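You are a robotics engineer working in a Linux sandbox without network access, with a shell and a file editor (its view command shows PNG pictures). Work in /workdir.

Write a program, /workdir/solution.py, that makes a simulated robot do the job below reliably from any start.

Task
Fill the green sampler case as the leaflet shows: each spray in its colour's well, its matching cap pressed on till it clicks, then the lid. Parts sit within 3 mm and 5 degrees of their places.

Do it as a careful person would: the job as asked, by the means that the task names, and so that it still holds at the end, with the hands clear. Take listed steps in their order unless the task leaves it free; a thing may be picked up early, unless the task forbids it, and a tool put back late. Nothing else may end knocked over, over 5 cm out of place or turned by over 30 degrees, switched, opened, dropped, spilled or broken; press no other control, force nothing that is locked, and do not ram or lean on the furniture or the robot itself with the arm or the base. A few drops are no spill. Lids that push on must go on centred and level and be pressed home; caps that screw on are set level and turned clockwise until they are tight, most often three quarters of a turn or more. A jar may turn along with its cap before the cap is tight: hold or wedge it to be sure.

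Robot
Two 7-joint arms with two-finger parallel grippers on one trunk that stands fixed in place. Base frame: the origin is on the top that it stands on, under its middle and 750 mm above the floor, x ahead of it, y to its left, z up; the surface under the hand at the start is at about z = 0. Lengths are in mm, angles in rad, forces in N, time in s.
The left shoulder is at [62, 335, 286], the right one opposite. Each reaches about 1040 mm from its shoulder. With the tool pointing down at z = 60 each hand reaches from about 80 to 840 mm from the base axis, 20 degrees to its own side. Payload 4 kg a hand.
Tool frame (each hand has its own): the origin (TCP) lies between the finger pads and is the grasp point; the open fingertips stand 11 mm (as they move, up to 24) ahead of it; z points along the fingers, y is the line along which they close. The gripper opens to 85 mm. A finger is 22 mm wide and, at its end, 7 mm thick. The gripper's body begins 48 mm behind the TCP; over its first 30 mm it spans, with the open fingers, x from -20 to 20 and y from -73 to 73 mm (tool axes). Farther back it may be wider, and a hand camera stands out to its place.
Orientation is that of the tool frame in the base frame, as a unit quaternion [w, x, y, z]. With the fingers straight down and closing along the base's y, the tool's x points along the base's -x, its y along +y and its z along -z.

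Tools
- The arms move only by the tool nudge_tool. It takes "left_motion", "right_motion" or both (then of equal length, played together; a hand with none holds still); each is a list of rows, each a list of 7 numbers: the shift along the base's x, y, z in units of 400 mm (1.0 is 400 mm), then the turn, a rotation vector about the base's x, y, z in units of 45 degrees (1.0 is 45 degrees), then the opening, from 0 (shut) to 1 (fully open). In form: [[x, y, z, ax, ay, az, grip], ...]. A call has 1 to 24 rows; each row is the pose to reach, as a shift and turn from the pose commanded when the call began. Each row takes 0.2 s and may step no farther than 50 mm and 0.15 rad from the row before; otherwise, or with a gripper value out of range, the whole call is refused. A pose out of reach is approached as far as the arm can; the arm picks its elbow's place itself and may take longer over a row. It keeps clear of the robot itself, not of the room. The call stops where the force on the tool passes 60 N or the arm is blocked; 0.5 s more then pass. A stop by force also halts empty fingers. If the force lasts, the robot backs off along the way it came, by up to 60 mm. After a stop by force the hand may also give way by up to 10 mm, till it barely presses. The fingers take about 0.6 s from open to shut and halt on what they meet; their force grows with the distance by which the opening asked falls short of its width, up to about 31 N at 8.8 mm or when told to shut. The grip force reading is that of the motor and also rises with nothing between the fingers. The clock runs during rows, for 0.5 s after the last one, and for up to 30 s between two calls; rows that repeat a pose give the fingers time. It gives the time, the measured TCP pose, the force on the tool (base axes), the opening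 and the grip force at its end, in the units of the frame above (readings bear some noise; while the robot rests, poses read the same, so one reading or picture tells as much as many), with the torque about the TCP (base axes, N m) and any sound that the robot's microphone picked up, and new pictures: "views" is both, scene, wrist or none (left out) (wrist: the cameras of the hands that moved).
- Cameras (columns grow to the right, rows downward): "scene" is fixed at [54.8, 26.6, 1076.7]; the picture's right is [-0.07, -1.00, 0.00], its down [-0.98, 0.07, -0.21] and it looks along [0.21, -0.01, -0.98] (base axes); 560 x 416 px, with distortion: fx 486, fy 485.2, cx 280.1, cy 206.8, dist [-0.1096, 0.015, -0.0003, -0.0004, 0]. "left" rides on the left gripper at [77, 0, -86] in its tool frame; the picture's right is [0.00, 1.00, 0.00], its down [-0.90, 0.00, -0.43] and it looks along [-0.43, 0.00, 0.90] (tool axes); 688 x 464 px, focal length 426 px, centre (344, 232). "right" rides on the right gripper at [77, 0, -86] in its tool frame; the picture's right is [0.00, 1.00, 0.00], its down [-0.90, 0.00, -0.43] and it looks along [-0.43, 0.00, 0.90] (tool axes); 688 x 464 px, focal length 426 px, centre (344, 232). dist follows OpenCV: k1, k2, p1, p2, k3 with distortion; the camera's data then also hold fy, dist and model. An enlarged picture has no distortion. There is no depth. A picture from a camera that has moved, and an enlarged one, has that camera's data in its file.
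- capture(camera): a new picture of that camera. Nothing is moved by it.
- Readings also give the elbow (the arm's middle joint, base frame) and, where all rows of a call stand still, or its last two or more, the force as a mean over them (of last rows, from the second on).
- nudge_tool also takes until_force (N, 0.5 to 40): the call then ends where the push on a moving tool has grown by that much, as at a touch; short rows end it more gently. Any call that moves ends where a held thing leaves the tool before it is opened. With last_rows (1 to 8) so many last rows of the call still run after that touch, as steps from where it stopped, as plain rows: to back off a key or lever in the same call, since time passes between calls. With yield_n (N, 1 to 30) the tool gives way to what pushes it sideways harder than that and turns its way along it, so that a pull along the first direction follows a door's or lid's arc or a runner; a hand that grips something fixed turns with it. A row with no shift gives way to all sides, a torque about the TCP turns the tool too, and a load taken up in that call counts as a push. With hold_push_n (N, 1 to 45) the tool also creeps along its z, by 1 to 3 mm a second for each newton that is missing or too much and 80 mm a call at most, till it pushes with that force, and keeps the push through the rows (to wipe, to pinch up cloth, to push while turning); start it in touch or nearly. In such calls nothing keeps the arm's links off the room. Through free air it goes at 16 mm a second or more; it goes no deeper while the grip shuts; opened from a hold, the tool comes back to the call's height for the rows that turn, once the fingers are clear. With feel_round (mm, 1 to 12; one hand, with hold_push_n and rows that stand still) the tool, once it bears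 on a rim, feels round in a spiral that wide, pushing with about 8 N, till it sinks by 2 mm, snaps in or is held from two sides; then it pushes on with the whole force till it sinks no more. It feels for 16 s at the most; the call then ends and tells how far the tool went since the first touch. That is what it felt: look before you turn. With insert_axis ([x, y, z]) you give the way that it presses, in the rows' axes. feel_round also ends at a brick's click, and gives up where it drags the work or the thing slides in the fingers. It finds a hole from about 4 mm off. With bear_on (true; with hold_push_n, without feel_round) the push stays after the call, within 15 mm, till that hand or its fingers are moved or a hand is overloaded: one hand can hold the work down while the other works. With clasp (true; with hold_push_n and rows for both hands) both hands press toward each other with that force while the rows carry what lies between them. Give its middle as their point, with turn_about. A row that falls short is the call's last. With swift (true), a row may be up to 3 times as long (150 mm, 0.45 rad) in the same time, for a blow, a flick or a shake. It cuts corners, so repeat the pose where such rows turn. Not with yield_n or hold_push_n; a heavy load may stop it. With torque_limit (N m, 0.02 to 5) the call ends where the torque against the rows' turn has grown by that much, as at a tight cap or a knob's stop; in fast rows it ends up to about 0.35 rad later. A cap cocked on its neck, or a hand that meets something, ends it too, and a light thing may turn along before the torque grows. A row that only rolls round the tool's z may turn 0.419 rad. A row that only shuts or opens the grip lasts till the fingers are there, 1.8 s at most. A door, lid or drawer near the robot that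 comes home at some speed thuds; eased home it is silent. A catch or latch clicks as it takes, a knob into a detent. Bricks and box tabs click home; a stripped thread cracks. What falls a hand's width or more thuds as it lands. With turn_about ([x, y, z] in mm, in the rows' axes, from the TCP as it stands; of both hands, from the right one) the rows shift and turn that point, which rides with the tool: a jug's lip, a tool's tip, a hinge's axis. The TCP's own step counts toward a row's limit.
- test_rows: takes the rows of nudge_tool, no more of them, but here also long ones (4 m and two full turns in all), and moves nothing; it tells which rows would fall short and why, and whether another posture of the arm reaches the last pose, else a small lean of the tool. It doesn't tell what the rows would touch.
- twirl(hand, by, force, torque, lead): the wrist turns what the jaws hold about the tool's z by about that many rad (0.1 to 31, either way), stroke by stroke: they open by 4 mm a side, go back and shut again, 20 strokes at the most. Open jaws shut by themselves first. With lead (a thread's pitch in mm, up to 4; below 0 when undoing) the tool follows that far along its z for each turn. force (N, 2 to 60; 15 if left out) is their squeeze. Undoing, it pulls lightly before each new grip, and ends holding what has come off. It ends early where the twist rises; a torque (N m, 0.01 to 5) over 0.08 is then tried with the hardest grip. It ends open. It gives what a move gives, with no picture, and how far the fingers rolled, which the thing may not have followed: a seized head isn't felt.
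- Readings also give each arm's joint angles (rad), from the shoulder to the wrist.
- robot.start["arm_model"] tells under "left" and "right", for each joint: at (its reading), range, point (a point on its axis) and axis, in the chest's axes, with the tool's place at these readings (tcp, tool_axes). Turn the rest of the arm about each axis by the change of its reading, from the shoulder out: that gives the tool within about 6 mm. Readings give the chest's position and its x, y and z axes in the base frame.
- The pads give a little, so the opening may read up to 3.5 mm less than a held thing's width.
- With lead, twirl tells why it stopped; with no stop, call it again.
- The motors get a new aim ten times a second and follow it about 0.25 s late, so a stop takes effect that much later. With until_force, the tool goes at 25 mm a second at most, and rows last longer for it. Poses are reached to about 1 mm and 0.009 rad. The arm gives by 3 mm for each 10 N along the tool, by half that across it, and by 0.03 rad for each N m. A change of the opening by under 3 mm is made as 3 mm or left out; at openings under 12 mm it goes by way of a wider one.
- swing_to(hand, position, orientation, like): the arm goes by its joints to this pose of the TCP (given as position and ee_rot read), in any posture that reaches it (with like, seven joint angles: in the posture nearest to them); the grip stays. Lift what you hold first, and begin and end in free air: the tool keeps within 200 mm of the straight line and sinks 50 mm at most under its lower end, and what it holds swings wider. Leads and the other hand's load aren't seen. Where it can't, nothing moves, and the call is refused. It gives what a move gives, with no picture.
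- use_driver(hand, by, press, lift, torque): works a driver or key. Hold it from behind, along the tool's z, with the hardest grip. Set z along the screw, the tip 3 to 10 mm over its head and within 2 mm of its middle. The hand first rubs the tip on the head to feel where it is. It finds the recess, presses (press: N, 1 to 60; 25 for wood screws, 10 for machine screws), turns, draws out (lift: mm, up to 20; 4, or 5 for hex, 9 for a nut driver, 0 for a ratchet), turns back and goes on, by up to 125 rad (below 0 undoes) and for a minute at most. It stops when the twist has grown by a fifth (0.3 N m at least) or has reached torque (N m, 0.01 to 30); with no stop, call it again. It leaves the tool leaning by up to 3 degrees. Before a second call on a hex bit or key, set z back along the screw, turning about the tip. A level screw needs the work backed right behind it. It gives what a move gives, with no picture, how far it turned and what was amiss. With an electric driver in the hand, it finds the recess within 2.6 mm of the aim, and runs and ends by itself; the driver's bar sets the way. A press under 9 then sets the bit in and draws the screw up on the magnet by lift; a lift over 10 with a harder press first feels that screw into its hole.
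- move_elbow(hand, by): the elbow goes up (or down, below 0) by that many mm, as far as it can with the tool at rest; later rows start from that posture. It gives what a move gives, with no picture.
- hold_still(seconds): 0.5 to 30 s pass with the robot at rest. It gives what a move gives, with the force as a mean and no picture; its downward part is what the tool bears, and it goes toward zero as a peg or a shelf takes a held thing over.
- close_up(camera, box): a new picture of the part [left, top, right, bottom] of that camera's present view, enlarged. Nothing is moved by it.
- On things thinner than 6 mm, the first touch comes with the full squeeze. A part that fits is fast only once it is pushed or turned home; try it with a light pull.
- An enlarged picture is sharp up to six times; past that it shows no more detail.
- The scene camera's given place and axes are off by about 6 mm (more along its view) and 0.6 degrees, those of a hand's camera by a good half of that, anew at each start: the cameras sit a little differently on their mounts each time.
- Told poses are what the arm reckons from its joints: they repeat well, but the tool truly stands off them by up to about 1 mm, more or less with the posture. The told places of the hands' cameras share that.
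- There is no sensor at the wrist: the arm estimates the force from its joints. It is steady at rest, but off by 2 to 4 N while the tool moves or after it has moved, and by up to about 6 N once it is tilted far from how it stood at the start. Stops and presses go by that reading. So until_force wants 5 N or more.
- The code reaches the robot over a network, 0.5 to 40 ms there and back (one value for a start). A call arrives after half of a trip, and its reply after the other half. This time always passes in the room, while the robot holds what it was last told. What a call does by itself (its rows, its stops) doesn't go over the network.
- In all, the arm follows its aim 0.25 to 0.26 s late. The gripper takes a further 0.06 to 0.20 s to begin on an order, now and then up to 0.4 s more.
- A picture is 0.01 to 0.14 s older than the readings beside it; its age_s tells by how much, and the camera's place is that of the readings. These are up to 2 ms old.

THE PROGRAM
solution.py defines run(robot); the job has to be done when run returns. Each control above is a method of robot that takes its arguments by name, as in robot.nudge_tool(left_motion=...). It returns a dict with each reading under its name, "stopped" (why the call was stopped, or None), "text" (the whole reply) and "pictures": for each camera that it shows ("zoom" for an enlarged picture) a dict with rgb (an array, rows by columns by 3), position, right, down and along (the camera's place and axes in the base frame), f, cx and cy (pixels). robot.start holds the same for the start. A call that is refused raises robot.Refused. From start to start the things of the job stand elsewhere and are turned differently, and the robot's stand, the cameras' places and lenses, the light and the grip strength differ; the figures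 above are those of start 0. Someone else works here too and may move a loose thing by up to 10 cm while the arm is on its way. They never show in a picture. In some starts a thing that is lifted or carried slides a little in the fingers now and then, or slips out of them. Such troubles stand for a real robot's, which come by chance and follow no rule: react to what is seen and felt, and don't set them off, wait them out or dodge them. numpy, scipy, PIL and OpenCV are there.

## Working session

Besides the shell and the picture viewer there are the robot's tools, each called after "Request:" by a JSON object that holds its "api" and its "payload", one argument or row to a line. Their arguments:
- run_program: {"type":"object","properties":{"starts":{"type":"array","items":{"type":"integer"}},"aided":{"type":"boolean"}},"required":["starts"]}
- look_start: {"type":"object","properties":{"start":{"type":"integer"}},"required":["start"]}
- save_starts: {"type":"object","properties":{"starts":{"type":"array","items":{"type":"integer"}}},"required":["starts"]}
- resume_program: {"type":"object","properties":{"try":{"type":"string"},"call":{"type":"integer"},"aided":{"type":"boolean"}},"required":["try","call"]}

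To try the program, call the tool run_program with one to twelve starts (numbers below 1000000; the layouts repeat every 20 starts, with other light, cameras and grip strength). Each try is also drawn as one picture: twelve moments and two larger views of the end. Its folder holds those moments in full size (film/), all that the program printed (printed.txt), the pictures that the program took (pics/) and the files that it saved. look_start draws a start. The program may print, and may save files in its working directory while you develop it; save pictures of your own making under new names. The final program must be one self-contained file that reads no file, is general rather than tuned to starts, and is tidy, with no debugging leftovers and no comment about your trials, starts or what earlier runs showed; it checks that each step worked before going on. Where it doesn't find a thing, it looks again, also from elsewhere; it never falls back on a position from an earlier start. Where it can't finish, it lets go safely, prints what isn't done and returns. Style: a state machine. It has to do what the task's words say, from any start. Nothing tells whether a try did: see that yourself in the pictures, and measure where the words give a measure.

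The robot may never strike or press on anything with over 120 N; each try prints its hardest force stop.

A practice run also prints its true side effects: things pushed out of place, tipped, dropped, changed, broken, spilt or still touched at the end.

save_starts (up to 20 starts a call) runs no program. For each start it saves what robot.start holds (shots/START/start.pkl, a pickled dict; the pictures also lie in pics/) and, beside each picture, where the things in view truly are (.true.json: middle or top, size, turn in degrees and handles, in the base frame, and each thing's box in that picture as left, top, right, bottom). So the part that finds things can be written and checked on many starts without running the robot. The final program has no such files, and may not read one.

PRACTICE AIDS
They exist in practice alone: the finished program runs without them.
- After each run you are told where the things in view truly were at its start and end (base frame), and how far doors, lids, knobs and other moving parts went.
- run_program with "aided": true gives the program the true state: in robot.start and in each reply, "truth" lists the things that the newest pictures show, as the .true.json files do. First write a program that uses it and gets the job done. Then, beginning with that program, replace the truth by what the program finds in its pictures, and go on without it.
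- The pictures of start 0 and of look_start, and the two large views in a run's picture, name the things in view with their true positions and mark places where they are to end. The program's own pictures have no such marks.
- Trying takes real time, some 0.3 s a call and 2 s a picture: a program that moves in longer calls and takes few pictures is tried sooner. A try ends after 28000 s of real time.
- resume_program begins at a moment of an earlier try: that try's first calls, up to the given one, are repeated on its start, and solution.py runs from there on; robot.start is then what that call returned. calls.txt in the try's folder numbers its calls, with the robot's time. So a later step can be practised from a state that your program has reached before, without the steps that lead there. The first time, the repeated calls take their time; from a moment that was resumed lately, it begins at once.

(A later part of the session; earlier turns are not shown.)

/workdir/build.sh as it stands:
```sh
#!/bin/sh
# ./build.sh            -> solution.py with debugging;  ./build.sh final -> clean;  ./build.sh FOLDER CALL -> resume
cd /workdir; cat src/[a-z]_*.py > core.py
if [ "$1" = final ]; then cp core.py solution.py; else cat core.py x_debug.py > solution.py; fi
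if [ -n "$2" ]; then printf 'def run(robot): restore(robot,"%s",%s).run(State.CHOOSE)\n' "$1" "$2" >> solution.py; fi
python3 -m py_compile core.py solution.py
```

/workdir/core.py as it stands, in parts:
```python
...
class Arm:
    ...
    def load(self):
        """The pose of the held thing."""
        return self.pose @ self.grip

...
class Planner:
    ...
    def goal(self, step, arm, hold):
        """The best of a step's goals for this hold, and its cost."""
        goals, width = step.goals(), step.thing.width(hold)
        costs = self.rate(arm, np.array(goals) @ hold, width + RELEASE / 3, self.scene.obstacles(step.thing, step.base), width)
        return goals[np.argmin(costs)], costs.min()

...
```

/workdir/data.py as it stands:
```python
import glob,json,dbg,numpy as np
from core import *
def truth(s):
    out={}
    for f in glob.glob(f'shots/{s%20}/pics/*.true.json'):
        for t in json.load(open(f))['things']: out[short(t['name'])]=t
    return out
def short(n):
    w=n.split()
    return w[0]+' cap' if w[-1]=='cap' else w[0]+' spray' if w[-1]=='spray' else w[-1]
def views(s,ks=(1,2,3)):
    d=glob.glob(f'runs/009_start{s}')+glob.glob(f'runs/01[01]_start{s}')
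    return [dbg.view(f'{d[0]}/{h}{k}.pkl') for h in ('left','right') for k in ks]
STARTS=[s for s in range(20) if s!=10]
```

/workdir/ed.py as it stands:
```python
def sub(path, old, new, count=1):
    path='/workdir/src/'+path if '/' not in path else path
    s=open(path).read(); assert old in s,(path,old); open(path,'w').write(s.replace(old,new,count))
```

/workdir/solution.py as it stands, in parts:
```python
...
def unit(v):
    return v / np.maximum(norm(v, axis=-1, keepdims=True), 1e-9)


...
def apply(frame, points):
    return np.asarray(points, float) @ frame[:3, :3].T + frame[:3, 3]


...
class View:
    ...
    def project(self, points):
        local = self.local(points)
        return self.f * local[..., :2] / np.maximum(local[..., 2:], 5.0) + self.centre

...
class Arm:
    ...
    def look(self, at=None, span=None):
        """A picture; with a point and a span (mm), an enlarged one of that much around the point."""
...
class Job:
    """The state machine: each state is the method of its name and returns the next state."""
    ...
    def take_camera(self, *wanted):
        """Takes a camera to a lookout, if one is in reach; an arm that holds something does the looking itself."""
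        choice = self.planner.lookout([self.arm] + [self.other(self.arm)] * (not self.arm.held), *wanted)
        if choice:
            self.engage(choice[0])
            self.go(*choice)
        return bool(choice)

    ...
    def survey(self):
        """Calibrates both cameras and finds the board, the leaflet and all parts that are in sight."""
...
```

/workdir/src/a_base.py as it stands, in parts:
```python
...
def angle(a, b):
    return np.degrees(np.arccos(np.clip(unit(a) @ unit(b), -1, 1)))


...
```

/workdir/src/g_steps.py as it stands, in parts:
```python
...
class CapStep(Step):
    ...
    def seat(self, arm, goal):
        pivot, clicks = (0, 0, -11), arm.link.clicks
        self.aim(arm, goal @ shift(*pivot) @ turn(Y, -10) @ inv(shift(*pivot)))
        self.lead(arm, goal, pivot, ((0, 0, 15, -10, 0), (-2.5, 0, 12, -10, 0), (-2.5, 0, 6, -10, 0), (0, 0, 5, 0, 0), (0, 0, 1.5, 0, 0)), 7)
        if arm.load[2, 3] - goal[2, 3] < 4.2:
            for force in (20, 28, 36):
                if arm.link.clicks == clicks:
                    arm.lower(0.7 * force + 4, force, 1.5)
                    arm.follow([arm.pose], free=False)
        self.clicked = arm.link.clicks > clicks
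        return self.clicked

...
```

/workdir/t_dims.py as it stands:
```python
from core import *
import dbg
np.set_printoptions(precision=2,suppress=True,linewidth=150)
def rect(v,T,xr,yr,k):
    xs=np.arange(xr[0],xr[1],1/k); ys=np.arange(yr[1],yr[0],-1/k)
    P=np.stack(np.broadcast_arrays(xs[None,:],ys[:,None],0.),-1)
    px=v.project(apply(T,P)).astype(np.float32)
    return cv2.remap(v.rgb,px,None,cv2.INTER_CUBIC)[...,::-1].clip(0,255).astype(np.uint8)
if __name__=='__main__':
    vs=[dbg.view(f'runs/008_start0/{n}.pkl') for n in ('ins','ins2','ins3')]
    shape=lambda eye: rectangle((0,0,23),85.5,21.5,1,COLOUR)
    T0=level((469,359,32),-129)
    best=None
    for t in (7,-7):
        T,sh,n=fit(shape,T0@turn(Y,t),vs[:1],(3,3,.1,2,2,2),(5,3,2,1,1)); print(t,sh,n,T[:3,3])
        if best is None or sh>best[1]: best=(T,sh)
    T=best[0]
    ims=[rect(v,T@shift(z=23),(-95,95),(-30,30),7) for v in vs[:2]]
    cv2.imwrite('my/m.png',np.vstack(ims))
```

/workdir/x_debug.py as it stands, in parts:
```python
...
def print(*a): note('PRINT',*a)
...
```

```bash
cd /workdir && python3 - <<'E'
from ed import sub
sub('g_steps.py','''        if arm.load[2, 3] - goal[2, 3] < 4.2:
''','''        if arm.load[2, 3] - goal[2, 3] < 5.6 and angle(arm.load[:3, 2], Z) < 4:
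''')
E
cat src/a_base.py src/c_fit.py src/d_see.py
```

```text
"""Fills the sampler case: insert, five sprays, five caps, lid.

Lengths are in mm. A pose is a 4 x 4 matrix. The hand cameras are calibrated on
their own fingers; every part is measured by fitting its edges to the pictures.
"""
import collections
import contextlib
import copy
import enum
import functools
import itertools

import cv2
import numpy as np
from scipy.spatial.transform import Rotation

# --------------------------------------------------------------------------- geometry

X, Y, Z = np.eye(3)
inv = np.linalg.inv
norm = np.linalg.norm


def unit(v):
    return v / np.maximum(norm(v, axis=-1, keepdims=True), 1e-9)


def pose(rotation=np.eye(3), position=(0, 0, 0)):
    result = np.eye(4)
    result[:3, :3], result[:3, 3] = rotation, position
    return result


def shift(x=0.0, y=0.0, z=0.0):
    return pose(position=(x, y, z))


def turn(axis, degrees):
    return pose(cv2.Rodrigues(np.radians(degrees) * np.asarray(axis, float))[0])


def twist(six):
    return pose(Rotation.from_rotvec(six[3:]).as_matrix(), six[:3])


def apply(frame, points):
    return np.asarray(points, float) @ frame[:3, :3].T + frame[:3, 3]


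def rotvec(rotation):
    return Rotation.from_matrix(rotation).as_rotvec()


def untwist(frame):
    return np.r_[frame[:3, 3], rotvec(frame[:3, :3])]


def nudged(frame, six):
    """A frame shifted along and turned about its parent's axes, the turn being about its own origin."""
    return pose(Rotation.from_rotvec(six[3:]).as_matrix() @ frame[:3, :3], frame[:3, 3] + six[:3])


def difference(start, end):
    """The nudge that leads from one frame to another."""
    return np.r_[end[:3, 3] - start[:3, 3], rotvec(end[:3, :3] @ start[:3, :3].T)]


def adjoint(frame):
    """Turns a twist given in a frame into the same twist in its parent."""
    rotation = frame[:3, :3]
    return np.block([[rotation, np.cross(frame[:3, 3], rotation.T).T], [np.zeros((3, 3)), rotation]])


def moved(frame, by):
    return shift(*by) @ frame


def heading(frame):
    """The direction of a frame's x axis about the vertical, in degrees."""
    return np.degrees(np.arctan2(frame[1, 0], frame[0, 0]))


def level(position, yaw):
    return shift(*position) @ turn(Z, yaw)


def along(position, axis, hint=Z):
    """A frame with its z along the axis and its x as near to the hint as can be."""
    z = unit(np.asarray(axis, float))
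    if abs(z @ hint) > 0.99:
        hint = X if abs(z[0]) < 0.7 else Y
    y = unit(np.cross(z, hint))
    return pose(np.c_[np.cross(y, z), y, z], position)


def angle(a, b):
    return np.degrees(np.arccos(np.clip(unit(a) @ unit(b), -1, 1)))


def spins(step=15):
    return [turn(Z, yaw) for yaw in range(0, 360, step)]


def grid(*ranges):
    return np.array(list(itertools.product(*ranges)), float)


# --------------------------------------------------------------------------- pictures and edge fitting

# What marks an edge or a probe: one of the five colours (0 to 4), or one of these.
GREEN, GOLD, WOOD, LIGHT, ANY = range(5, 10)
HUES = ((54, 12, 0.5), (340, 22, 0.24), (272, 24, 0.28), (224, 18, 0.38), (18, 11, 0.55))  # middle, reach, saturation


def ramp(value, low, high):
    return np.clip((value - low) / (high - low), 0, 1)


def tints(rgb):
    """For each pixel, how much it has of each mark from the first colour to LIGHT."""
    hue, saturation, value = np.moveaxis(cv2.cvtColor(np.float32(rgb / 255), cv2.COLOR_RGB2HSV), -1, 0)

    def within(middle, reach, least):
        off = np.abs((hue - middle + 180) % 360 - 180)
        return ramp(off, reach + 2, reach - 2) * ramp(saturation, least - 0.07, least + 0.07) * ramp(value, 0.04, 0.1)

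    red, green, blue = np.moveaxis(rgb, -1, 0)
    greenness = (green - np.maximum(red, 0.9 * blue)) / (green + red + 20)
    return np.stack([within(*colour) for colour in HUES] + [
        ramp(greenness + 0.08 * ramp(value, 0.3, 0.0), 0.01, 0.05) * ramp(value, 0.6, 0.45), within(37, 8, 0.55),
        ramp((red - blue) / (red + 20), 0.1, 0.45), value], -1)


def told_camera(picture):
    u, _, vt = np.linalg.svd(np.c_[picture["right"], picture["down"], picture["along"]])
    return pose(u @ vt, picture["position"])


class View:
    """A picture with its calibrated camera and the pixels that the hand hides."""

    def __init__(self, picture, told_mount, mount, gains=1.0):
        self.tool = told_camera(picture) @ inv(told_mount)
        self.remount(mount)
        self.rgb = np.float32(picture["rgb"] * gains)
        self.size = np.array(self.rgb.shape[1::-1])
        self.f = picture["f"]
        self.centre = np.array([picture["cx"], picture["cy"]]) - 0.5
        self.hidden, self.blockers = np.zeros(self.rgb.shape[:2], np.uint8), []
        self.tints = tints(cv2.GaussianBlur(self.rgb, (0, 0), 0.8))

    def remount(self, mount):
        self.mount, self.camera = mount, self.tool @ mount

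    @property
    def eye(self):
        return self.camera[:3, 3]

    def from_tool(self):
        """The same picture, seen in the frame of the tool."""
        view = copy.copy(self)
        view.camera = self.mount
        view.blockers = [Solid(inv(self.tool) @ solid.frame, 2 * solid.half, solid.round) for solid in self.blockers]
        return view

    def local(self, points):
        return (np.asarray(points, float) - self.eye) @ self.camera[:3, :3]

    def project(self, points):
        local = self.local(points)
        return self.f * local[..., :2] / np.maximum(local[..., 2:], 5.0) + self.centre

    def ray(self, pixels):
        flat = (np.asarray(pixels, float) - self.centre) / self.f
        return unit(np.concatenate([flat, np.ones_like(flat[..., :1])], -1) @ self.camera[:3, :3].T)

    def at_height(self, pixels, z):
        ray = self.ray(pixels)
        return self.eye + ray * (z - self.eye[2]) / np.minimum(ray[..., 2:], -0.02)

    def pixel_size(self, point):
        return max(self.local(point)[2], 5.0) / self.f

    def shows(self, pixels, border=2):
        inside = np.all((pixels >= border) & (pixels <= self.size - 1 - border), -1)
        index = np.clip(np.round(pixels), 0, self.size - 1).astype(int)
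        return inside & (self.hidden[index[..., 1], index[..., 0]] == 0)

    def reaches(self, points):
        """Which of the points no solid hides."""
        return ~np.any([np.zeros(points.shape[:-1], bool)] + [solid.blocks(points, self.eye) for solid in self.blockers], 0)

    def read(self, image, pixels):
        index = np.clip(np.round(pixels), 0, self.size - 1).astype(int)
        return image[index[..., 1], index[..., 0]]

    def outline(self, points):
        """The pixels that the hull of these points covers."""
        mask = np.zeros_like(self.hidden)
        pixels = np.clip(self.project(points), -2e4, 2e4).astype(np.float32)
        cv2.fillConvexPoly(mask, np.round(cv2.convexHull(pixels)).astype(np.int32), 1)
        return mask

    def steep(self, degrees=42):
        """The same picture without the parts that look across the table, where things hide each other."""
        view = copy.copy(self)
        pixels = np.stack(np.meshgrid(*map(np.arange, self.size)), -1)
        view.hidden = self.hidden | (self.ray(pixels)[..., 2] > -np.cos(np.radians(degrees)))
        return view

    def without(self, solids):
        """The same picture with all that these solids cover hidden as well."""
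        view = copy.copy(self)
        for solid in solids:
            view.hidden = view.hidden | self.outline(solid.corners())
        return view

    def among(self, solids):
        """The same picture with solids that hide what lies behind them."""
        view = copy.copy(self)
        view.blockers = self.blockers + list(solids)
        return view


def segment(start, end, side, mark, spacing=2.0):
    """Samples of a straight edge: point, tangent, a way to the edge's marked side, mark."""
    start, end = np.asarray(start, float), np.asarray(end, float)
    count = max(2, int(norm(end - start) / spacing))
    points = start + (np.arange(count)[:, None] + 0.5) / count * (end - start)
    return np.c_[points, np.tile(np.r_[unit(end - start), side, mark], (count, 1))]


def rectangle(middle, half_x, half_y, outward, mark, trim=1.5, spacing=2.0):
    middle = np.asarray(middle, float)
    sides = [(X, half_x, Y, half_y), (Y, half_y, X, half_x)]
    return np.vstack([segment(middle + s * a * u - (b - trim) * v, middle + s * a * u + (b - trim) * v,
                              outward * s * u, mark, spacing) for u, a, v, b in sides for s in (1, -1)])


def profiles(view, pixels, normals, offsets):
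    """The colours across each edge, averaged a little along it."""
    tangents = normals[:, ::-1] * (1, -1)
    line = pixels[:, None] + offsets[None, :, None] * normals[:, None]
    return np.mean([cv2.remap(view.rgb, (line + s * tangents[:, None]).astype(np.float32), None,
                              cv2.INTER_LINEAR, borderMode=cv2.BORDER_REPLICATE) for s in (-1.5, 0, 1.5)], 0)


def find_edges(view, pixels, normals, marks, reach):
    """For each sample, how far along its normal the edge lies, and how strong it is."""
    step, pad = 0.5, 6
    count = int(np.ceil(reach / step)) + 1
    offsets = step * np.arange(-count - pad, count + pad + 1)
    rgb = cv2.GaussianBlur(profiles(view, pixels, normals, offsets), (7, 1), 1.2)

    def rise(values, over):
        return values[:, pad + over:len(offsets) - pad + over] - values[:, pad - over:-pad - over]

    grey = rgb.mean(2)
    tinted = np.take_along_axis(tints(rgb), np.minimum(marks, LIGHT)[:, None, None], 2)[..., 0]
    score = norm(rise(rgb, 2), axis=2) / 1.7
    score = np.where(marks[:, None] < LIGHT, score * ramp(rise(tinted, pad), 0.1, 0.5), score)
    score = np.where(marks[:, None] == LIGHT, rise(grey, 2), score) / (grey.mean(1, keepdims=True) + 25)
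    offsets = offsets[pad:-pad]
    left, middle, right = score[:, :-2], score[:, 1:-1], score[:, 2:]
    peaks = middle * ((middle >= left) & (middle > right))
    best = np.argmax(peaks * np.exp(-0.7 * (offsets[1:-1] / reach) ** 2), 1)
    rows = np.arange(len(best))
    a, b, c = left[rows, best], middle[rows, best], right[rows, best]
    fine = np.clip(0.5 * (a - c) / np.minimum(a - 2 * b + c, -1e-6), -0.5, 0.5)
    return offsets[1:-1][best] + step * fine, peaks[rows, best]


def match(shape, frame, view, reach):
    """Offsets (mm) from the shape's edges to those in the picture, and how a nudge of it changes them."""
    edges = shape(apply(inv(frame), view.eye))
    points = apply(frame, edges[:, :3])
    pixels = view.project(points)
    tangents = view.project(apply(frame, edges[:, :3] + 0.1 * edges[:, 3:6])) - pixels
    normals = unit(tangents[:, ::-1] * (1, -1))
    side = view.project(apply(frame, edges[:, :3] + 0.1 * edges[:, 6:9])) - pixels
    normals *= np.where((normals * side).sum(1) < 0, -1, 1)[:, None]
    local = view.local(points)
    scale = np.maximum(local[:, 2], 5.0) / view.f
    seen = view.shows(pixels + 2 * normals) & view.shows(pixels - 2 * normals) & (local[:, 2] > 20)
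    seen &= (norm(tangents, axis=1) * scale > 0.02) & view.reaches(points)
    if not seen.any():
        return np.zeros((0, 9))
    edges, pixels, normals, local, scale = (a[seen] for a in (edges, pixels, normals, local, scale))
    offset, strength = find_edges(view, pixels, normals, edges[:, 9].astype(int), max(reach / np.median(scale), 2.0))
    push = np.c_[normals, -(normals * local[:, :2]).sum(1) / local[:, 2]] @ view.camera[:3, :3].T
    weight = np.clip((strength - 0.02) / 0.06, 0, 1)
    return np.c_[push, np.cross(edges[:, :3] @ frame[:3, :3].T, push), offset * scale, weight, scale]


def settle(jacobian, data, reach, spread, away):
    """The robust least-squares step for matched edges, and which of them it explains."""
    offset, weight, scale = data[:, 6:9].T
    stiffness = np.diag(1 / np.asarray(spread) ** 2)
    noise = np.maximum(reach / 6, 0.4 * scale)
    step = np.zeros(len(spread))
    for widen in (4, 2, 1.5, 1, 1):
        rest = (offset - jacobian @ step) / (widen * noise)
        weighted = jacobian.T * weight / (1 + rest ** 2) ** 2 / noise ** 2 * min(1.0, 60 / len(data))
        step = np.linalg.solve(weighted @ jacobian + stiffness, weighted @ offset - stiffness @ away)
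    return step, (np.abs(offset - jacobian @ step) < np.maximum(0.3, 1.2 * scale)) & (weight > 0.3)


def agreement(pushes, found):
    """The share of the edges that were found; less if those that fix one direction, like a box's ends, were missed."""
    hold, found_hold = (p.T @ p + 3 * np.eye(3) for p in (pushes, pushes[found]))
    return min(found.mean(), np.linalg.eigvals(np.linalg.solve(hold, found_hold)).real.min() + 0.3)


def fit(shape, frame, views, slack, reaches):
    """Moves a shape onto its edges in the views.

    slack says how far it may be off (mm along and degrees about the views' axes), reaches how
    far the edges are sought in each round. Returns the pose, the share of the visible
    edge that was found, and the number of samples that were visible.
    """
    start = frame
    for reach in reaches:
        data = np.vstack([match(shape, frame, view, reach) for view in views])
        if len(data) < 8:
            return frame, 0.0, len(data)
        step, found = settle(data[:, :6], data, reach, np.r_[slack[:3], np.radians(slack[3:])], difference(start, frame))
        frame = nudged(frame, step)
    return frame, agreement(data[:, :3], found), len(data)


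def probe(probes, frames, views):
    """For each frame, how well probes (point, normal, mark, weight) agree with the views.

    It is the share of the positive probes that show their mark, less that of the negative ones.
    """
    marks, weights = probes[:, 6].astype(int), probes[:, 7]
    turned = frames[:, :3, :3].transpose(0, 2, 1)
    points, normals = probes[:, :3] @ turned + frames[:, None, :3, 3], probes[:, 3:6] @ turned
    found, seen = np.zeros((2,) + points.shape[:2])
    for view in views:
        pixels = view.project(points)
        facing = (normals * unit(view.eye - points)).sum(-1) >= 0.3 * norm(probes[:, 3:6], axis=1)
        shown = view.shows(pixels) & facing & view.reaches(points)
        index = np.clip(np.round(pixels), 0, view.size - 1).astype(int)
        found += shown * view.tints[index[..., 1], index[..., 0], marks]
        seen += shown
    plus, minus = np.maximum(weights, 0), np.maximum(-weights, 0)
    doubt = 0.1 * plus.sum()
    return found @ plus / (seen @ plus + doubt) - (found @ minus + doubt / 2) / (seen @ minus + doubt)


def peaks(frames, scores, apart, count):
    """The best frames that lie apart from each other."""
    chosen = []
    while len(chosen) < count and len(scores) and scores.max() > 0:
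        best = frames[np.argmax(scores)]
        chosen.append(best)
        scores = np.where(norm(frames[:, :3, 3] - best[:3, 3], axis=1) < apart, 0, scores)
    return chosen


def arranged(places, attitudes):
    """All frames with one of the places and one of the attitudes."""
    frames = np.tile(np.array(attitudes), (len(places), 1, 1, 1))
    frames[..., :3, 3] += np.reshape(places, (-1, 1, 3))
    return frames.reshape(-1, 4, 4)

# --------------------------------------------------------------------------- the cameras on their fingers


def finger_edges(_eye):
    """The edges of the two open pads, in the tool frame."""
    return np.vstack([edge for s in (1, -1) for edge in (
        segment((-10.4, s * 42.6, -12), (-10.4, s * 42.6, 6), -X, LIGHT, 1),
        segment((-7, s * 42.6, 11.7), (7, s * 42.6, 11.7), Z, LIGHT, 1),
        segment((10.45, s * 43.2, 9.8), (10.45, s * 49, 9.8), Z, ANY, 0.7),
        segment((11.45, s * 44.15, -25), (11.45, s * 44.15, 6), s * Y, LIGHT, 1),
        segment((11.45, s * 49.24, -25), (11.45, s * 49.24, -2), -s * Y, LIGHT, 1),
        segment((11.45, s * 44.8, -25.65), (11.45, s * 49, -25.65), Z, ANY, 0.5))])


def camera_mount(views):
    """Where a camera truly sits on its hand, from pictures with open fingers; None if unsure."""
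    views = [view.from_tool() for view in views]
    for view in views:
        view.hidden = np.zeros_like(view.hidden)
    grey = cv2.GaussianBlur(np.mean([np.log(view.rgb.mean(2) + 20) for view in views], 0), (0, 0), 2.0)
    edges = finger_edges(None)
    edges = edges[edges[:, 9] == LIGHT][::3]
    view, best = views[0], np.zeros(3)
    for spread, step in ((np.array([9, 9, 24]), 1.5), (np.array([2, 2, 3]), 0.5)):
        shifts = best + grid(*(np.arange(-s, s + 0.1, step) for s in spread))
        tried = edges[:, :3] + (shifts @ view.mount[:3, :3].T)[:, None]
        bright, dark = (view.read(grey, view.project(tried + s * edges[:, 6:9])) for s in (1.2, -1.2))
        best = shifts[np.argmax(np.clip(bright - dark, -0.3, 0.3).mean(1))]
    seen, share, _ = fit(finger_edges, shift(*(view.mount[:3, :3] @ best)), views, (9, 9, 9, 0.5, 0.5, 0.5),
                         (1.5, 1, 0.6, 0.6))
    return inv(seen) @ view.mount if share > 0.7 else None



def sharpen_mount(views, board):
    """A better camera place, from the fingers and the board's rim together."""
    first, frame = views[0].mount, board.frame
    bare = [view.from_tool() for view in views]
    spread = np.r_[3, 3, 3, np.radians((0.5, 0.5, 0.5)), 5, 5, 0.5, np.radians((0.03, 0.03, 1))]
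    for reach in (4, 3, 2, 1.5, 1, 1):
        data, jacobian = [], []
        for view, close in zip(views, bare):
            close.camera, close.hidden = view.mount, np.zeros_like(view.hidden)
            fingers, wood = match(finger_edges, np.eye(4), close, 0.6), match(board.edges, frame, view, reach)
            data += [fingers, wood]
            jacobian += [np.c_[-fingers[:, :6], np.zeros((len(fingers), 6))],
                         np.c_[-wood[:, :6] @ adjoint(moved(view.tool, -frame[:3, 3])), wood[:, :6]]]
        away = np.r_[untwist(views[0].mount @ inv(first)), difference(board.frame, frame)]
        step, _ = settle(np.vstack(jacobian), np.vstack(data), reach, spread, away)
        mount, frame = twist(step[:6]) @ views[0].mount, nudged(frame, step[6:])
        for view in views:
            view.remount(mount)
    return views[0].mount
```

```bash
cd /workdir && cat src/e_arm.py
```

```text
# --------------------------------------------------------------------------- the arms


class Trouble(Exception):
    """A step did not go as planned; the job takes stock and tries again."""


class Kinematics:
    """A shoulder-elbow-wrist model of one arm, for choosing postures and checking ways."""

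    def __init__(self, model, chest, outward):
        points = np.array(model["point"] + [model["tcp"]], float)
        axes, tool = unit(np.array(model["axis"], float)), np.array(model["tool_axes"], float).T
        for i, at in enumerate(model["at"]):
            back = Rotation.from_rotvec(-at * axes[i]).as_matrix()
            points[i + 1:] = (points[i + 1:] - points[i]) @ back.T + points[i]
            axes[i + 1:], tool = axes[i + 1:] @ back.T, back @ tool
        self.shoulder = points[1] + chest
        self.lengths = np.diff(points[[1, 3, 5, 7], 2])
        self.signs, self.tool = np.sign(axes.sum(1)), tool
        self.limits = np.array(model["range"], float)
        outwards = np.arange(-70, 130, 2.5)
        self.swivels = np.radians(outward * outwards)
        self.swivel_costs = np.where(np.abs(outwards - 15) <= 55, np.radians(np.abs(outwards - 15)), np.inf)

    def forward(self, joints):
        """The elbow, the wrist and the tool's pose."""
        frame, places = shift(*self.shoulder), []
        for i, value in enumerate(np.degrees(joints * self.signs)):
            frame = frame @ turn(Y if i % 2 else Z, value)
            if i in (2, 4, 6):
                frame = frame @ shift(z=self.lengths[i // 2 - 1])
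                places.append(frame[:3, 3])
        return places[0], places[1], frame @ pose(self.tool)

    @staticmethod
    def euler(m):
        first, last = np.arctan2(m[:, 1, 2], m[:, 0, 2]), np.arctan2(m[:, 2, 1], -m[:, 2, 0])
        bend = np.arccos(np.clip(m[:, 2, 2], -1, 1))
        return np.c_[first, bend, last], np.c_[first - np.copysign(np.pi, first), -bend, last - np.copysign(np.pi, last)]

    def solutions(self, target):
        """Joint angles for a pose over all elbow places, and how awkward each is."""
        upper, fore, hand = self.lengths
        reach = target[:3, 3] - hand * target[:3, 2] - self.shoulder
        span = norm(reach)
        bend = (span ** 2 - upper ** 2 - fore ** 2) / (2 * upper * fore)
        if abs(bend) >= 1:
            return np.full((1, 7), 9.0), np.array([np.inf])
        way = reach / span
        up = unit(Z - way * way[2])
        out = (span ** 2 + upper ** 2 - fore ** 2) / (2 * span)
        elbows = out * way + np.sqrt(upper ** 2 - out ** 2) * (
            np.outer(np.cos(self.swivels), up) + np.outer(np.sin(self.swivels), np.cross(up, way)))
        z_upper, z_fore = elbows / upper, (reach - elbows) / fore
        hinge = unit(np.cross(z_upper, z_fore))
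        upper_axes, fore_axes = (np.stack([np.cross(hinge, z), hinge, z], 2) for z in (z_upper, z_fore))
        wrist_axes = fore_axes.transpose(0, 2, 1) @ target[:3, :3] @ self.tool.T
        joints = np.vstack([np.c_[a, np.full(len(a), np.arccos(bend)), b]
                            for a in self.euler(upper_axes) for b in self.euler(wrist_axes)]) * self.signs
        return joints, self.awkward(joints) + np.tile(self.swivel_costs, 4)

    def spare(self, joints):
        """How far each joint is from the end of the range that is used."""
        room = np.minimum(joints - self.limits[:, 0], self.limits[:, 1] - joints)
        return room - (0.25, 0.25, 0.25, 0.08, 0.25, 0.15, 0.25)

    def awkward(self, joints):
        spare = self.spare(joints)
        cost = 4 * np.maximum(0.25 - spare, 0).sum(-1) + 3 * np.maximum(0.4 - np.abs(joints[..., 5]), 0)
        return np.where(spare.min(-1) > 0, cost, np.inf)

    def posture(self, target, near=None):
        """The most comfortable joint angles for a pose, and their cost (inf if there are none)."""
        joints, cost = self.solutions(target)
        cost = cost + 0.5 * (joints[:, 1] < 0) + 0.5 * (joints[:, 5] < 0)
        if near is not None:
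            cost = cost + 0.15 * np.abs(joints - near).max(1)
        best = np.argmin(cost)
        return joints[best], cost[best]

    def trace(self, joints, frames):
        """The postures that the arm passes when it follows these poses, or None if it can't."""
        passed, least = [], np.minimum(self.spare(joints), 0) - 0.03
        for frame in frames:
            options, _ = self.solutions(frame)
            best = np.argmin(norm(options - joints, axis=1))
            if np.any(self.spare(options[best]) < least) or np.abs(options[best] - joints).max() > 0.5:
                return None
            joints = options[best]
            passed.append(joints)
        return passed

    def solids(self, joints, margin=0.0):
        """The arm in a posture, for the other one to keep clear of."""
        elbow, wrist, tool = self.forward(joints)
        links = [(self.shoulder, elbow, 104), (elbow, wrist, 104), (wrist, tool[:3, 3], 190)]
        return [Solid(along((a + b) / 2, b - a), np.add((d, d, norm(b - a) + 80), 2 * margin), True) for a, b, d in links]

    def link_balls(self, joints):
        elbow, wrist, _ = self.forward(joints)
        points = np.vstack([np.linspace(self.shoulder, elbow, 8)[3:], np.linspace(elbow, wrist, 7)[1:]])
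        return np.c_[points, np.full(len(points), 52.0)]


def between(start, end, stride=40.0, degrees=7.0):
    """Poses in even steps after the start, up to the end."""
    way, spin = end[:3, 3] - start[:3, 3], rotvec(end[:3, :3] @ start[:3, :3].T)
    count = max(1, int(np.ceil(max(norm(way) / stride, np.degrees(norm(spin)) / degrees))))
    return [pose(Rotation.from_rotvec(spin * s).as_matrix() @ start[:3, :3], start[:3, 3] + way * s)
            for s in np.arange(1, count + 1) / count]


def through(waypoints, **pace):
    return [frame for a, b in zip(waypoints, waypoints[1:]) for frame in between(a, b, **pace)]


def raised(frame, z):
    return moved(frame, Z * max(0.0, z - frame[2, 3]))


def station(arm, x, y, z, yaw=0, pitch=0):
    """A pose to look down from, given for the left arm and mirrored for the right one."""
    return level((x, y * arm.side, z), 180 + yaw * arm.side) @ turn(Y, pitch) @ DOWN


class Link:
    """The robot, its latest readings and the number of clicks that it has heard."""

    def __init__(self, robot):
        self.robot, self.readings, self.clicks = robot, dict(robot.start), 0

    def call(self, control, **arguments):
        try:
            reply = getattr(self.robot, control)(**arguments)
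        except self.robot.Refused as refusal:
            raise Trouble(f"{control} was refused: {refusal}") from None
        self.readings.update(reply)
        self.clicks += any(sound in str(reply.get("heard")) for sound in ("snap", "click"))
        return reply


class Arm:
    """One arm: its moves, its fingers and its camera."""

    def __init__(self, link, name):
        self.link, self.name = link, name
        self.side = 1 if name == "left" else -1
        start = link.robot.start
        self.model = Kinematics(start["arm_model"][name], np.array(start["chest position"]), self.side)
        self.aim, self.opening = self.pose, OPEN
        self.mount, self.told_mount, self.gains = NOMINAL_MOUNT, NOMINAL_MOUNT, np.ones(3)
        self.parking = station(self, 330, 470, 330)
        self.dice = np.random.default_rng(0)
        self.held = self.grip = None  # the thing in the fingers, and its pose in the tool frame

    def reading(self, key):
        return np.array(self.link.readings[f"{self.name}_{key}"], float)

    @property
    def pose(self):
        return pose(Rotation.from_quat(np.roll(self.reading("ee_rot"), -1)).as_matrix(), self.reading("position"))

    @property
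    def joints(self):
        return self.reading("joint angles")

    @property
    def gap(self):
        return float(self.reading("finger_gap"))

    @property
    def load(self):
        """The pose of the held thing."""
        return self.pose @ self.grip

    @property
    def width(self):
        """The size of the held thing between the fingers."""
        return self.held.width(inv(self.grip))

    # ---- moves

    def follow(self, frames, settle=0, free=True, **options):
        """Plays poses as rows. After a free move the aim is drawn toward what the arm reads."""
        frames = list(frames) + [frames[-1]] * settle
        while frames:
            batch, frames = frames[:24], frames[24:]
            rows = [[*((f[:3, 3] - self.aim[:3, 3]) / 400), *(rotvec(f[:3, :3] @ self.aim[:3, :3].T) / (np.pi / 4)),
                     self.opening / OPEN] for f in batch]
            reply = self.link.call("nudge_tool", **{self.name + "_motion": np.array(rows).tolist()}, **options)
            self.aim = batch[-1]
            off = inv(self.aim) @ self.pose
            short = free and (norm(off[:3, 3]) > 4 or norm(rotvec(off[:3, :3])) > 0.04)
            if reply["stopped"] or short:
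                self.aim = self.pose
                if free:
                    raise Trouble(f"the {self.name} arm stopped short ({reply['stopped'] or 'out of reach'})")
                return reply
        if free and settle:
            self.aim = self.aim @ twist(0.3 * untwist(off))
        return reply

    def line(self, target, stride=40.0, settle=2, **options):
        return self.follow(between(self.aim, target, stride), settle, **options)

    def steer(self, target, point=(0, 0, 0)):
        """Brings a point of the tool frame as near to its place in a close pose as the arm can.

        The arm takes its aim in steps of 1 mm and 0.01 rad; a slight lean makes up for the rest.
        """
        for _ in range(3):
            self.aim = now = self.pose
            turns = 0.01 * (np.round(difference(now, target)[3:] / 0.01) + grid(range(-2, 3), range(-2, 3), (0,)))
            misses = apply(target, point) - now[:3, 3] - Rotation.from_rotvec(turns).apply(now[:3, :3] @ point)
            steps = np.c_[np.round(misses), turns]
            cost = norm((misses - steps[:, :3])[:, :2], axis=1) + 10 * norm(turns - difference(now, target)[3:], axis=1)
            best = steps[np.argmin(cost + 0.08 * steps.any(1))]
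            if not best.any():
                break
            self.line(nudged(now, best), stride=10, settle=1)
        self.aim = self.pose

    def feel(self, target, force, stride=5.0):
        """Goes straight to a pose and says whether it met something on the way."""
        return bool(self.line(target, stride, settle=1, free=False, until_force=force)["stopped"])

    def lower(self, depth, force, stride=2.0):
        return self.feel(moved(self.aim, -depth * Z), force, stride)

    def rise(self, height, stride=15.0):
        """Goes straight up, also out of a touch."""
        reply = self.line(moved(self.aim, height * Z), stride, free=False)
        self.aim = self.pose
        if reply["stopped"]:
            raise Trouble(f"the {self.name} arm could not rise ({reply['stopped']})")

    def lift_clear(self, solids):
        self.rise(self.hover(self.aim, solids)[2, 3] - self.aim[2, 3])

    def set_opening(self, opening, rows=1):
        self.opening = float(np.clip(opening, 0, OPEN))
        return self.follow([self.aim] * rows, free=False)

    def swing(self, joints, halvings=2):
        """Goes by the joints to a posture; if that is refused, in shorter legs. Says whether it got there."""
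        target = self.model.forward(joints)[2]
        try:
            reply = self.link.call("swing_to", hand=self.name, position=target[:3, 3].tolist(), like=joints.tolist(),
                                   orientation=np.roll(Rotation.from_matrix(target[:3, :3]).as_quat(), 1).tolist())
        except Trouble:
            return halvings > 0 and all(self.swing(end, halvings - 1) for end in ((self.joints + joints) / 2, joints))
        self.aim = target
        if reply["stopped"] or norm(self.pose[:3, 3] - target[:3, 3]) > 4:
            self.aim = self.pose
            raise Trouble(f"the {self.name} arm's swing stopped short ({reply['stopped']})")
        return True

    def balls(self):
        load = [self.held.solid(self.grip).balls()] if self.held else []
        return np.vstack([hand_balls(self.gap)] + load)

    def hover(self, target, solids):
        """The lowest pose straight above the target that is well clear of the solids."""
        frames = arranged(np.arange(0, 300, 4.0)[:, None] * Z, [target])
        tight = np.flatnonzero(clearance(self.balls(), frames, solids) < 15)
        return frames[min(tight[-1] + 1, len(frames) - 1) if len(tight) else 0]

    def keeps_clear(self, frames, postures, solids, margin):
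        """Whether a way keeps the margin; near its ends, as much as the ends do."""
        gaps = clearance(self.balls(), frames, solids)
        places = np.array(frames)[:, :3, 3]
        needed = np.full(len(frames), float(margin))
        for end in (0, -1):
            needed = np.minimum(needed, gaps[end] - 1 + 0.2 * norm(places - places[end], axis=1))
        links = np.array([self.model.link_balls(joints) for joints in postures[::2]])
        rooms = np.array([(solid.distance(links[..., :3]) - links[..., 3]).min(1) for solid in solids])
        return np.all(gaps >= needed) and np.all(rooms > np.minimum(rooms[:, :1] - 8, 5))

    def straight_way(self, waypoints, solids, joints):
        """The posture at the end of a way by rows, or None if it is not free."""
        postures = self.model.trace(joints, through(waypoints, stride=25, degrees=6))
        fine = [waypoints[0]] + through(waypoints, stride=12, degrees=4)
        return postures[-1] if postures and self.keeps_clear(fine, postures, solids, 14) else None

    def travel(self, target, solids):
        """Takes the tool to a pose: by rows over the lowest free way, else by its joints."""
        options, costs = self.model.solutions(target)
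        if not np.isfinite(costs.min()):
            raise Trouble(f"a pose is out of the {self.name} arm's reach")
        for tries in range(4):
            for height in (0, 130, 180, 240, 320):
                for way in self.routes(self.aim, raised(self.aim, height), raised(target, height), target):
                    end = self.straight_way(way, solids, self.joints)
                    if end is not None and costs[np.argmin(norm(options - end, axis=1))] < costs.min() + 0.6 + tries:
                        return self.follow(through(way), settle=3)
            for a, postures, b in itertools.islice(self.detours(target, solids, tries), 1):
                self.line(a, settle=0)
                if all(self.swing(joints) for joints in postures):
                    return self.follow(through([self.aim, b, target]), settle=3)
        raise Trouble(f"the {self.name} arm finds no free way")

    def detours(self, target, solids, tries):
        """Ways by the joints: a pose in free air to begin at, the postures to pass, and one to end at.

        The first try goes directly or by a usual posture; later ones by postures drawn at random.
        """
        start, end = self.joints, self.model.posture(target, self.joints)[0]
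        exits, entries = self.lifts(self.aim, start, solids), self.lifts(target, end, solids)
        if tries == 0:
            for (a, at_a), (b, at_b) in sorted(itertools.product(exits, entries), key=lambda ends: ends[0][0][2, 3] + ends[1][0][2, 3]):
                if postures := self.swings(at_a, at_b, solids):
                    yield a, postures, b
            hubs = [self.model.posture(station(self, 380, 250, z, yaw))[0] for z in (330, 480) for yaw in (0, 100, -100)]
        else:
            hubs = start + (end - start) * self.dice.uniform(0.2, 0.8, (120, 1)) + self.dice.normal(0, 0.2 + 0.2 * tries, (120, 7))
            hubs = sorted((hub for hub in hubs[self.model.spare(hubs).min(1) > 0]
                           if clearance(self.balls(), self.model.forward(hub)[2], solids)[0] >= 60),
                          key=lambda hub: norm(hub - start) + norm(hub - end))
        for hub in hubs:
            out = next(((a, leg) for a, at_a in exits if (leg := self.swings(at_a, hub, solids))), None)
            back = out and next(((b, leg) for b, at_b in entries if (leg := self.swings(hub, at_b, solids))), None)
            if back:
                yield out[0], out[1] + back[1], back[0]

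    @staticmethod
    def routes(start, a, b, target):
        """The way over a and b that turns the short way round, then the one that rolls the long way."""
        yield [start, a, b, target]
        spin = rotvec(b[:3, :3] @ a[:3, :3].T)
        if abs(spin[2]) > 1.5:
            middle = pose(Rotation.from_rotvec(spin / 2).as_matrix() @ a[:3, :3], (a[:3, 3] + b[:3, 3]) / 2)
            yield [start, a, middle @ turn(Z, 180), b, target]

    def lifts(self, frame, joints, solids):
        """Poses in free air that rows reach from this one, with their postures."""
        middle = unit((380, 250 * self.side, 330) - frame[:3, 3])
        for shifts in ([0 * Z, 40 * Z, 100 * Z, 180 * Z, 100 * middle, 200 * middle], cone(70, 60, 8) + cone(130, 60, 8)):
            ends = arranged(shifts, [frame])
            reached = [(end, self.straight_way([frame, end], solids, joints)) for end in ends[clearance(self.balls(), ends, solids) > 40]]
            reached = [(end, posture) for end, posture in reached if posture is not None]
            if reached:
                break
        return reached[:6]

    def swings(self, start, end, solids):
        """The postures at which to stop on a way by the joints; none if that way is not free."""
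        postures = np.linspace(start, end, 3 + int(np.abs(end - start).max() / 0.06))
        frames = np.array([self.model.forward(joints)[2] for joints in postures])
        if clearance(self.balls(), frames, solids).min() < 35 or not self.keeps_clear(frames, postures, solids, 0):
            return []
        places = frames[:, :3, 3]
        chord = np.linspace(places[0], places[-1], len(places))
        if norm(places - chord, axis=1).max() < 120 and places[:, 2].min() > chord[:, 2].min() - 30:
            return [end]
        halves = [self.swings(start, (start + end) / 2, solids), self.swings((start + end) / 2, end, solids)]
        return halves[0] + halves[1] if all(halves) else []

    # ---- the camera

    def calibrate(self, shots):
        """Learns the camera's place from (picture, tool pose) pairs taken with open fingers."""
        told = np.array([inv(tool) @ told_camera(picture) for picture, tool in shots])
        self.told_mount = pose(Rotation.from_matrix(told[:, :3, :3]).mean().as_matrix(), told[:, :3, 3].mean(0))
        mount = camera_mount([View(picture, self.told_mount, self.told_mount) for picture, _ in shots])
        if mount is None:
            raise Trouble(f"the {self.name} camera could not be calibrated")
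        self.mount = mount

    def balance(self, view, board):
        """Takes the colour cast out of this camera's pictures, by the grey of the board in one of them."""
        pixels = view.project(apply(board.frame, grid(range(-310, 311, 10), range(-110, 111, 10), (4.5,))))
        self.gains = self.gains * board.GREY / np.median(view.read(view.rgb, pixels[view.shows(pixels)]), 0)

    def snap(self):
        return self.link.call("capture", camera=self.name)["pictures"][self.name]

    def view(self, picture):
        view = View(picture, self.told_mount, self.mount, self.gains)
        in_tool = view.from_tool()
        for hull in hand_hulls(self.gap):
            view.hidden |= in_tool.outline(hull)
        view.hidden = cv2.dilate(view.hidden, np.ones((3, 3), np.uint8), iterations=int(1 + view.f / 426))
        return view

    def look(self, at=None, span=None):
        """A picture; with a point and a span (mm), an enlarged one of that much around the point."""
        box = None
        if at is not None:
            camera = self.pose @ self.mount
            local = apply(inv(camera), at)
            whole = self.link.robot.start["pictures"][self.name]
            size = np.array(whole["rgb"].shape[1::-1], float)
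            half = size / 2 * max(whole["f"] * span / max(local[2], 1) / size[1], 1 / 6)
            if local[2] > 30 and half[1] < size[1] / 2:
                middle = np.clip(whole["f"] * local[:2] / local[2] + size / 2, half, size - half)
                box = np.r_[middle - half, middle + half].tolist()
        return self.view(self.link.call("close_up", camera=self.name, box=box)["pictures"]["zoom"] if box else self.snap())
```

```bash
cd /workdir && ls my | grep -i -E "leaf" | head; ls start0/pics; python3 - <<'E'
import json
d=json.load(open('shots/0/pics/000_scene.true.json')) if __import__('os').path.exists('shots/0/pics/000_scene.true.json') else None
import glob; print(glob.glob('shots/0/**',recursive=True))
print(json.dumps(d)[:3000])
E
cat x_note.py | head -30
```

```text
000_left.json
000_left.png
000_right.json
000_right.png
000_scene.json
000_scene.png
['shots/0/', 'shots/0/start.pkl', 'shots/0/pics', 'shots/0/pics/000_scene.png', 'shots/0/pics/000_left.json', 'shots/0/pics/000_left.png', 'shots/0/pics/000_scene.json', 'shots/0/pics/000_scene.true.json', 'shots/0/pics/000_right.true.json', 'shots/0/pics/000_right.png', 'shots/0/pics/000_left.true.json', 'shots/0/pics/000_right.json']
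{"time_s": 0.0, "things": [{"name": "sampler case", "centre": [284.0, 73.0, 25.0], "size": [178.0, 50.0, 32.0], "yaw": -162.0, "tilt": 0, "foot_top_z": [9.0, 41.0], "box": [231, 162, 283, 247]}, {"name": "foam insert", "centre": [469.0, 359.0, 32.0], "size": [171.0, 43.0, 46.0], "yaw": -129.0, "tilt": 7, "foot_top_z": [0.0, 63.0], "box": [100, 106, 164, 164]}, {"name": "sampler lid", "centre": [417.0, -188.0, 44.0], "size": [178.0, 50.0, 70.0], "yaw": -90.0, "tilt": 0, "foot_top_z": [9.0, 79.0], "box": [328, 116, 415, 155]}, {"name": "yellow sample spray", "centre": [275.0, 202.0, 44.0], "size": [16.0, 16.0, 70.0], "yaw": -90.0, "tilt": 0, "foot_top_z": [9.0, 79.0], "box": [192, 205, 203, 217]}, {"name": "pink sample spray", "centre": [274.0, 346.0, 44.0], "size": [16.0, 16.0, 70.0], "yaw": -90.0, "tilt": 0, "foot_top_z": [9.0, 79.0], "box": [124, 211, 138, 222]}, {"name": "purple sample spray", "centre": [275.0, 154.0, 44.0], "size": [16.0, 16.0, 70.0], "yaw": -90.0, "tilt": 0, "foot_top_z": [9.0, 79.0], "box": [215, 203, 225, 215]}, {"name": "blue sample spray", "centre": [274.0, 298.0, 44.0], "size": [16.0, 16.0, 70.0], "yaw": -90.0, "tilt": 0, "foot_top_z": [9.0, 79.0], "box": [147, 209, 159, 220]}, {"name": "orange sample spray", "centre": [275.0, 250.0, 44.0], "size": [16.0, 16.0, 70.0], "yaw": -90.0, "tilt": 0, "foot_top_z": [9.0, 79.0], "box": [169, 208, 181, 219]}, {"name": "yellow spray cap", "centre": [361.0, -80.0, 18.0], "size": [17.0, 17.0, 22.0], "yaw": -169.0, "tilt": 90, "foot_top_z": [9.0, 26.0], "box": [317, 162, 329, 172]}, {"name": "pink spray cap", "centre": [226.0, -283.0, 18.0], "size": [17.0, 17.0, 22.0], "yaw": 167.0, "tilt": 90, "foot_top_z": [9.0, 26.0], "box": [414, 214, 426, 224]}, {"name": "purple spray cap", "centre": [175.0, -137.0, 8.0],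 "size": [17.0, 17.0, 22.0], "yaw": -166.0, "tilt": 90, "foot_top_z": [-2.0, 19.0], "box": [351, 243, 363, 253]}, {"name": "blue spray cap", "centre": [364.0, -289.0, 18.0], "size": [17.0, 17.0, 22.0], "yaw": -174.0, "tilt": 90, "foot_top_z": [9.0, 26.0], "box": [408, 155, 420, 164]}, {"name": "orange spray cap", "centre": [177.0, -55.0, 9.0], "size": [17.0, 17.0, 22.0], "yaw": 172.0, "tilt": 90, "foot_top_z": [0.0, 17.0], "box": [315, 245, 323, 255]}, {"name": "sampler leaflet", "centre": [622.0, 0.0, 133.0], "size": [420.0, 193.0, 265.0], "yaw": -87.0, "tilt": 0, "foot_top_z": [0.0, 265.0], "box": [163, -11, 374, 115]}, {"name": "sampler kit board", "centre": [333.0, 46.0, 11.0], "size": [680.0, 265.0, 21.0], "yaw": -90.0, "tilt": 0, "foot_top_z": [0.0, 21.0], "box": [118, 124, 425, 254]}]}

import pickle
np.set_printoptions(precision=2,suppress=True,linewidth=170)
LOG=[]; KEPT=[]; LINK=[]
def note(*a):
    t=LINK[0].readings['time'] if LINK else 0
    open('log.txt','a').write(f'{t:.0f} '+' '.join(f'{x:.2f}' if isinstance(x,float) else str(x) for x in a)+'\n')
def keep(tag,view,shape,frame):
    im=view.rgb[...,::-1].astype(np.uint8).copy()
    raw=cv2.imencode('.jpg',im,[1,97])[1]
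    e=shape(apply(inv(frame),view.eye))
    im[view.hidden>0]=(im[view.hidden>0]*0.7+np.array([40,0,40])).astype(np.uint8)
    P=apply(frame,e[:,:3])
    for (u,v),ok in zip(view.project(P),view.reaches(P)):
        if abs(u)<1e4 and abs(v)<1e4: cv2.circle(im,(int(round(u*16)),int(round(v*16))),10,(0,0,255) if ok else (255,128,0),-1,cv2.LINE_AA,4)
    n=f'k{len(KEPT):02d}_{tag}'; KEPT.append(n)
    cv2.imwrite(n+'.jpg',im)
    pickle.dump(dict({k:x for k,x in vars(view).items() if k not in('tints','rgb','blockers')},jpg=raw,frame=frame,blocks=[(s.frame,2*s.half,s.round) for s in view.blockers]),open(n+'.pkl','wb'))
```

```bash
cd /workdir && cat t_leaf.py | head -30; ls -t my | head -60 | tr '\n' ' '; ls runs/043_start67/pics | head -20; ls runs/043_start67/film
```

```text
from data import *
from t_dims import rect
ims=[]
for s in (5,8,11,15):
    t=truth(s)['leaflet']; L=level(t['centre'][:2]+[0],t['yaw']+90)@shift(x=-96)@turn(Y,27)  # z up the sheet
    P=L@pose(np.c_[-Y,Z,-X])
    vs=views(s,(1,))
    im=np.hstack([rect(vs[0],P,(-240,0),(-25,130),3),rect(vs[1],P,(0,240),(-25,130),3)])
    for x in (-210,210): cv2.line(im,((x+240)*3,0),((x+240)*3,30),(0,0,255))
    cv2.line(im,(0,390),(60,390),(0,0,255))
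    ims.append(im)
cv2.imwrite('my/m.png',np.vstack(ims[:2]+[np.hstack([rect(views(5,(1,))[0],level(truth(5)['board']['centre'][:2]+[9],-90),(-360,-240),(50,150),6),rect(views(5,(1,))[1],level(truth(5)['board']['centre'][:2]+[9],-90),(240,360),(-150,-50),6)])]))
m1.png m.png b.txt a.txt p1.txt p2.txt prof src_old found9.pkl found8.pkl found19.pkl found7.pkl found18.pkl found6.pkl found17.pkl found5.pkl found16.pkl found4.pkl found15.pkl found3.pkl found14.pkl found2.pkl found13.pkl found1.pkl found12.pkl found11.pkl found0.pkl m3.png m2.png Tins.pkl i3.png a.png b.png sc16.png sc12.png sc8.png sc4.png sc0.png 000_left.json
000_left.png
000_right.json
000_right.png
000_scene.json
000_scene.png
001_right.json
001_right.png
002_left.json
002_left.png
009_right.json
009_right.png
014_left.json
014_left.png
016_right.json
016_right.png
019_left.json
019_left.png
021_right.json
021_right.png
00_0s.png
01_41s.png
02_98s.png
03_124s.png
04_159s.png
05_200s.png
06_253s.png
07_324s.png
08_403s.png
09_504s.png
10_631s.png
11_757s.png
```

```bash
cd /workdir && cat > x_leafview.py <<'E'
def run(robot):
    job=Job(robot); job.survey()
    sc=job.scene
    mid=apply(sc.leaflet.frame@sc.leaflet.SHEET,(0,0,150))
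    n=-(sc.leaflet.frame@sc.leaflet.SHEET)[:3,0]
    offs=[unit(n+a*Z+b*Y)*d for d in (300,340) for a in (0.3,0.6,1.0) for b in (0,0.2,-0.2)]
    print(job.take_camera(mid,offs))
    v=job.arm.look()
    F=sc.leaflet.frame@sc.leaflet.SHEET
    ys,zs=np.meshgrid(np.arange(215,-215,-1/3),np.arange(300,-5,-1/3))
    P=apply(F,np.stack([0*ys,ys,zs],-1))
    out=np.zeros(P.shape,np.float32)
    for yy in (-105,105):
      for zz in (75,222):
        w=job.arm.look(apply(F,(0,yy,zz)),200)
        px=w.project(P).astype(np.float32)
        im=cv2.remap(w.rgb,px,None,cv2.INTER_LINEAR)
        m=((ys>0)==(yy>0))&((zs>148)==(zz>148))
        out[m]=im[m]
    cv2.imwrite('leaf.png',np.clip(out[...,::-1],0,255).astype(np.uint8))
E
./build.sh final; cat x_leafview.py >> solution.py
```

```text
(no output)
```

Request:
{"api": "run_program", "payload": {
  "starts": [5]
}}

```text
start 5: the program ran to its end; ended at 84 s after 28 calls; force stops 0; side effects: none; picture: runs/044_start5/film.png
truly, at the start (base frame, mm): sampler case middle [212.0, 40.0, 25.0], turned 170.0 degrees; foam insert middle [320.0, 254.0, 32.0], turned -89.0 degrees; sampler lid middle [418.0, -268.0, 44.0], turned 2.0 degrees; yellow sample spray middle [223.0, 156.0, 44.0], turned -90.0 degrees; pink sample spray middle [223.0, 300.0, 44.0], turned -90.0 degrees; purple sample spray middle [223.0, 108.0, 44.0], turned -90.0 degrees; blue sample spray middle [223.0, 252.0, 44.0], turned -90.0 degrees; orange sample spray middle [223.0, 204.0, 44.0], turned -90.0 degrees; yellow spray cap middle [256.0, -291.0, 17.0], turned 87.0 degrees; pink spray cap middle [133.0, -193.0, 9.0], turned -137.0 degrees; purple spray cap middle [132.0, -354.0, 8.0], turned -125.0 degrees; blue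 spray cap middle [311.0, -184.0, 17.0], turned 79.0 degrees; orange spray cap middle [273.0, -221.0, 17.0], turned 45.0 degrees; sampler leaflet middle [555.0, 58.0, 133.0], turned -86.0 degrees; sampler kit board middle [281.0, 0.0, 11.0], turned -90.0 degrees
truly, at the end (base frame, mm): sampler case middle [212.0, 40.0, 25.0], turned 170.0 degrees; foam insert middle [320.0, 254.0, 32.0], turned -89.0 degrees; sampler lid middle [418.0, -268.0, 44.0], turned 2.0 degrees; yellow sample spray middle [223.0, 156.0, 44.0], turned -90.0 degrees; pink sample spray middle [223.0, 300.0, 44.0], turned -90.0 degrees; purple sample spray middle [223.0, 108.0, 44.0], turned -90.0 degrees; blue sample spray middle [223.0, 252.0, 44.0], turned -90.0 degrees; orange sample spray middle [223.0, 204.0, 44.0], turned -90.0 degrees; yellow spray cap middle [256.0, -291.0, 17.0], turned 87.0 degrees; pink spray cap middle [133.0, -193.0, 9.0], turned -137.0 degrees; purple spray cap middle [132.0, -354.0, 8.0], turned -125.0 degrees; blue spray cap middle [311.0, -184.0, 17.0], turned 79.0 degrees; orange spray cap middle [273.0, -221.0, 17.0], turned 45.0 degrees; sampler leaflet middle [555.0, 58.0, 133.0], turned -86.0 degrees; sampler kit board middle [281.0, 0.0, 11.0], turned -90.0 degrees
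True
```

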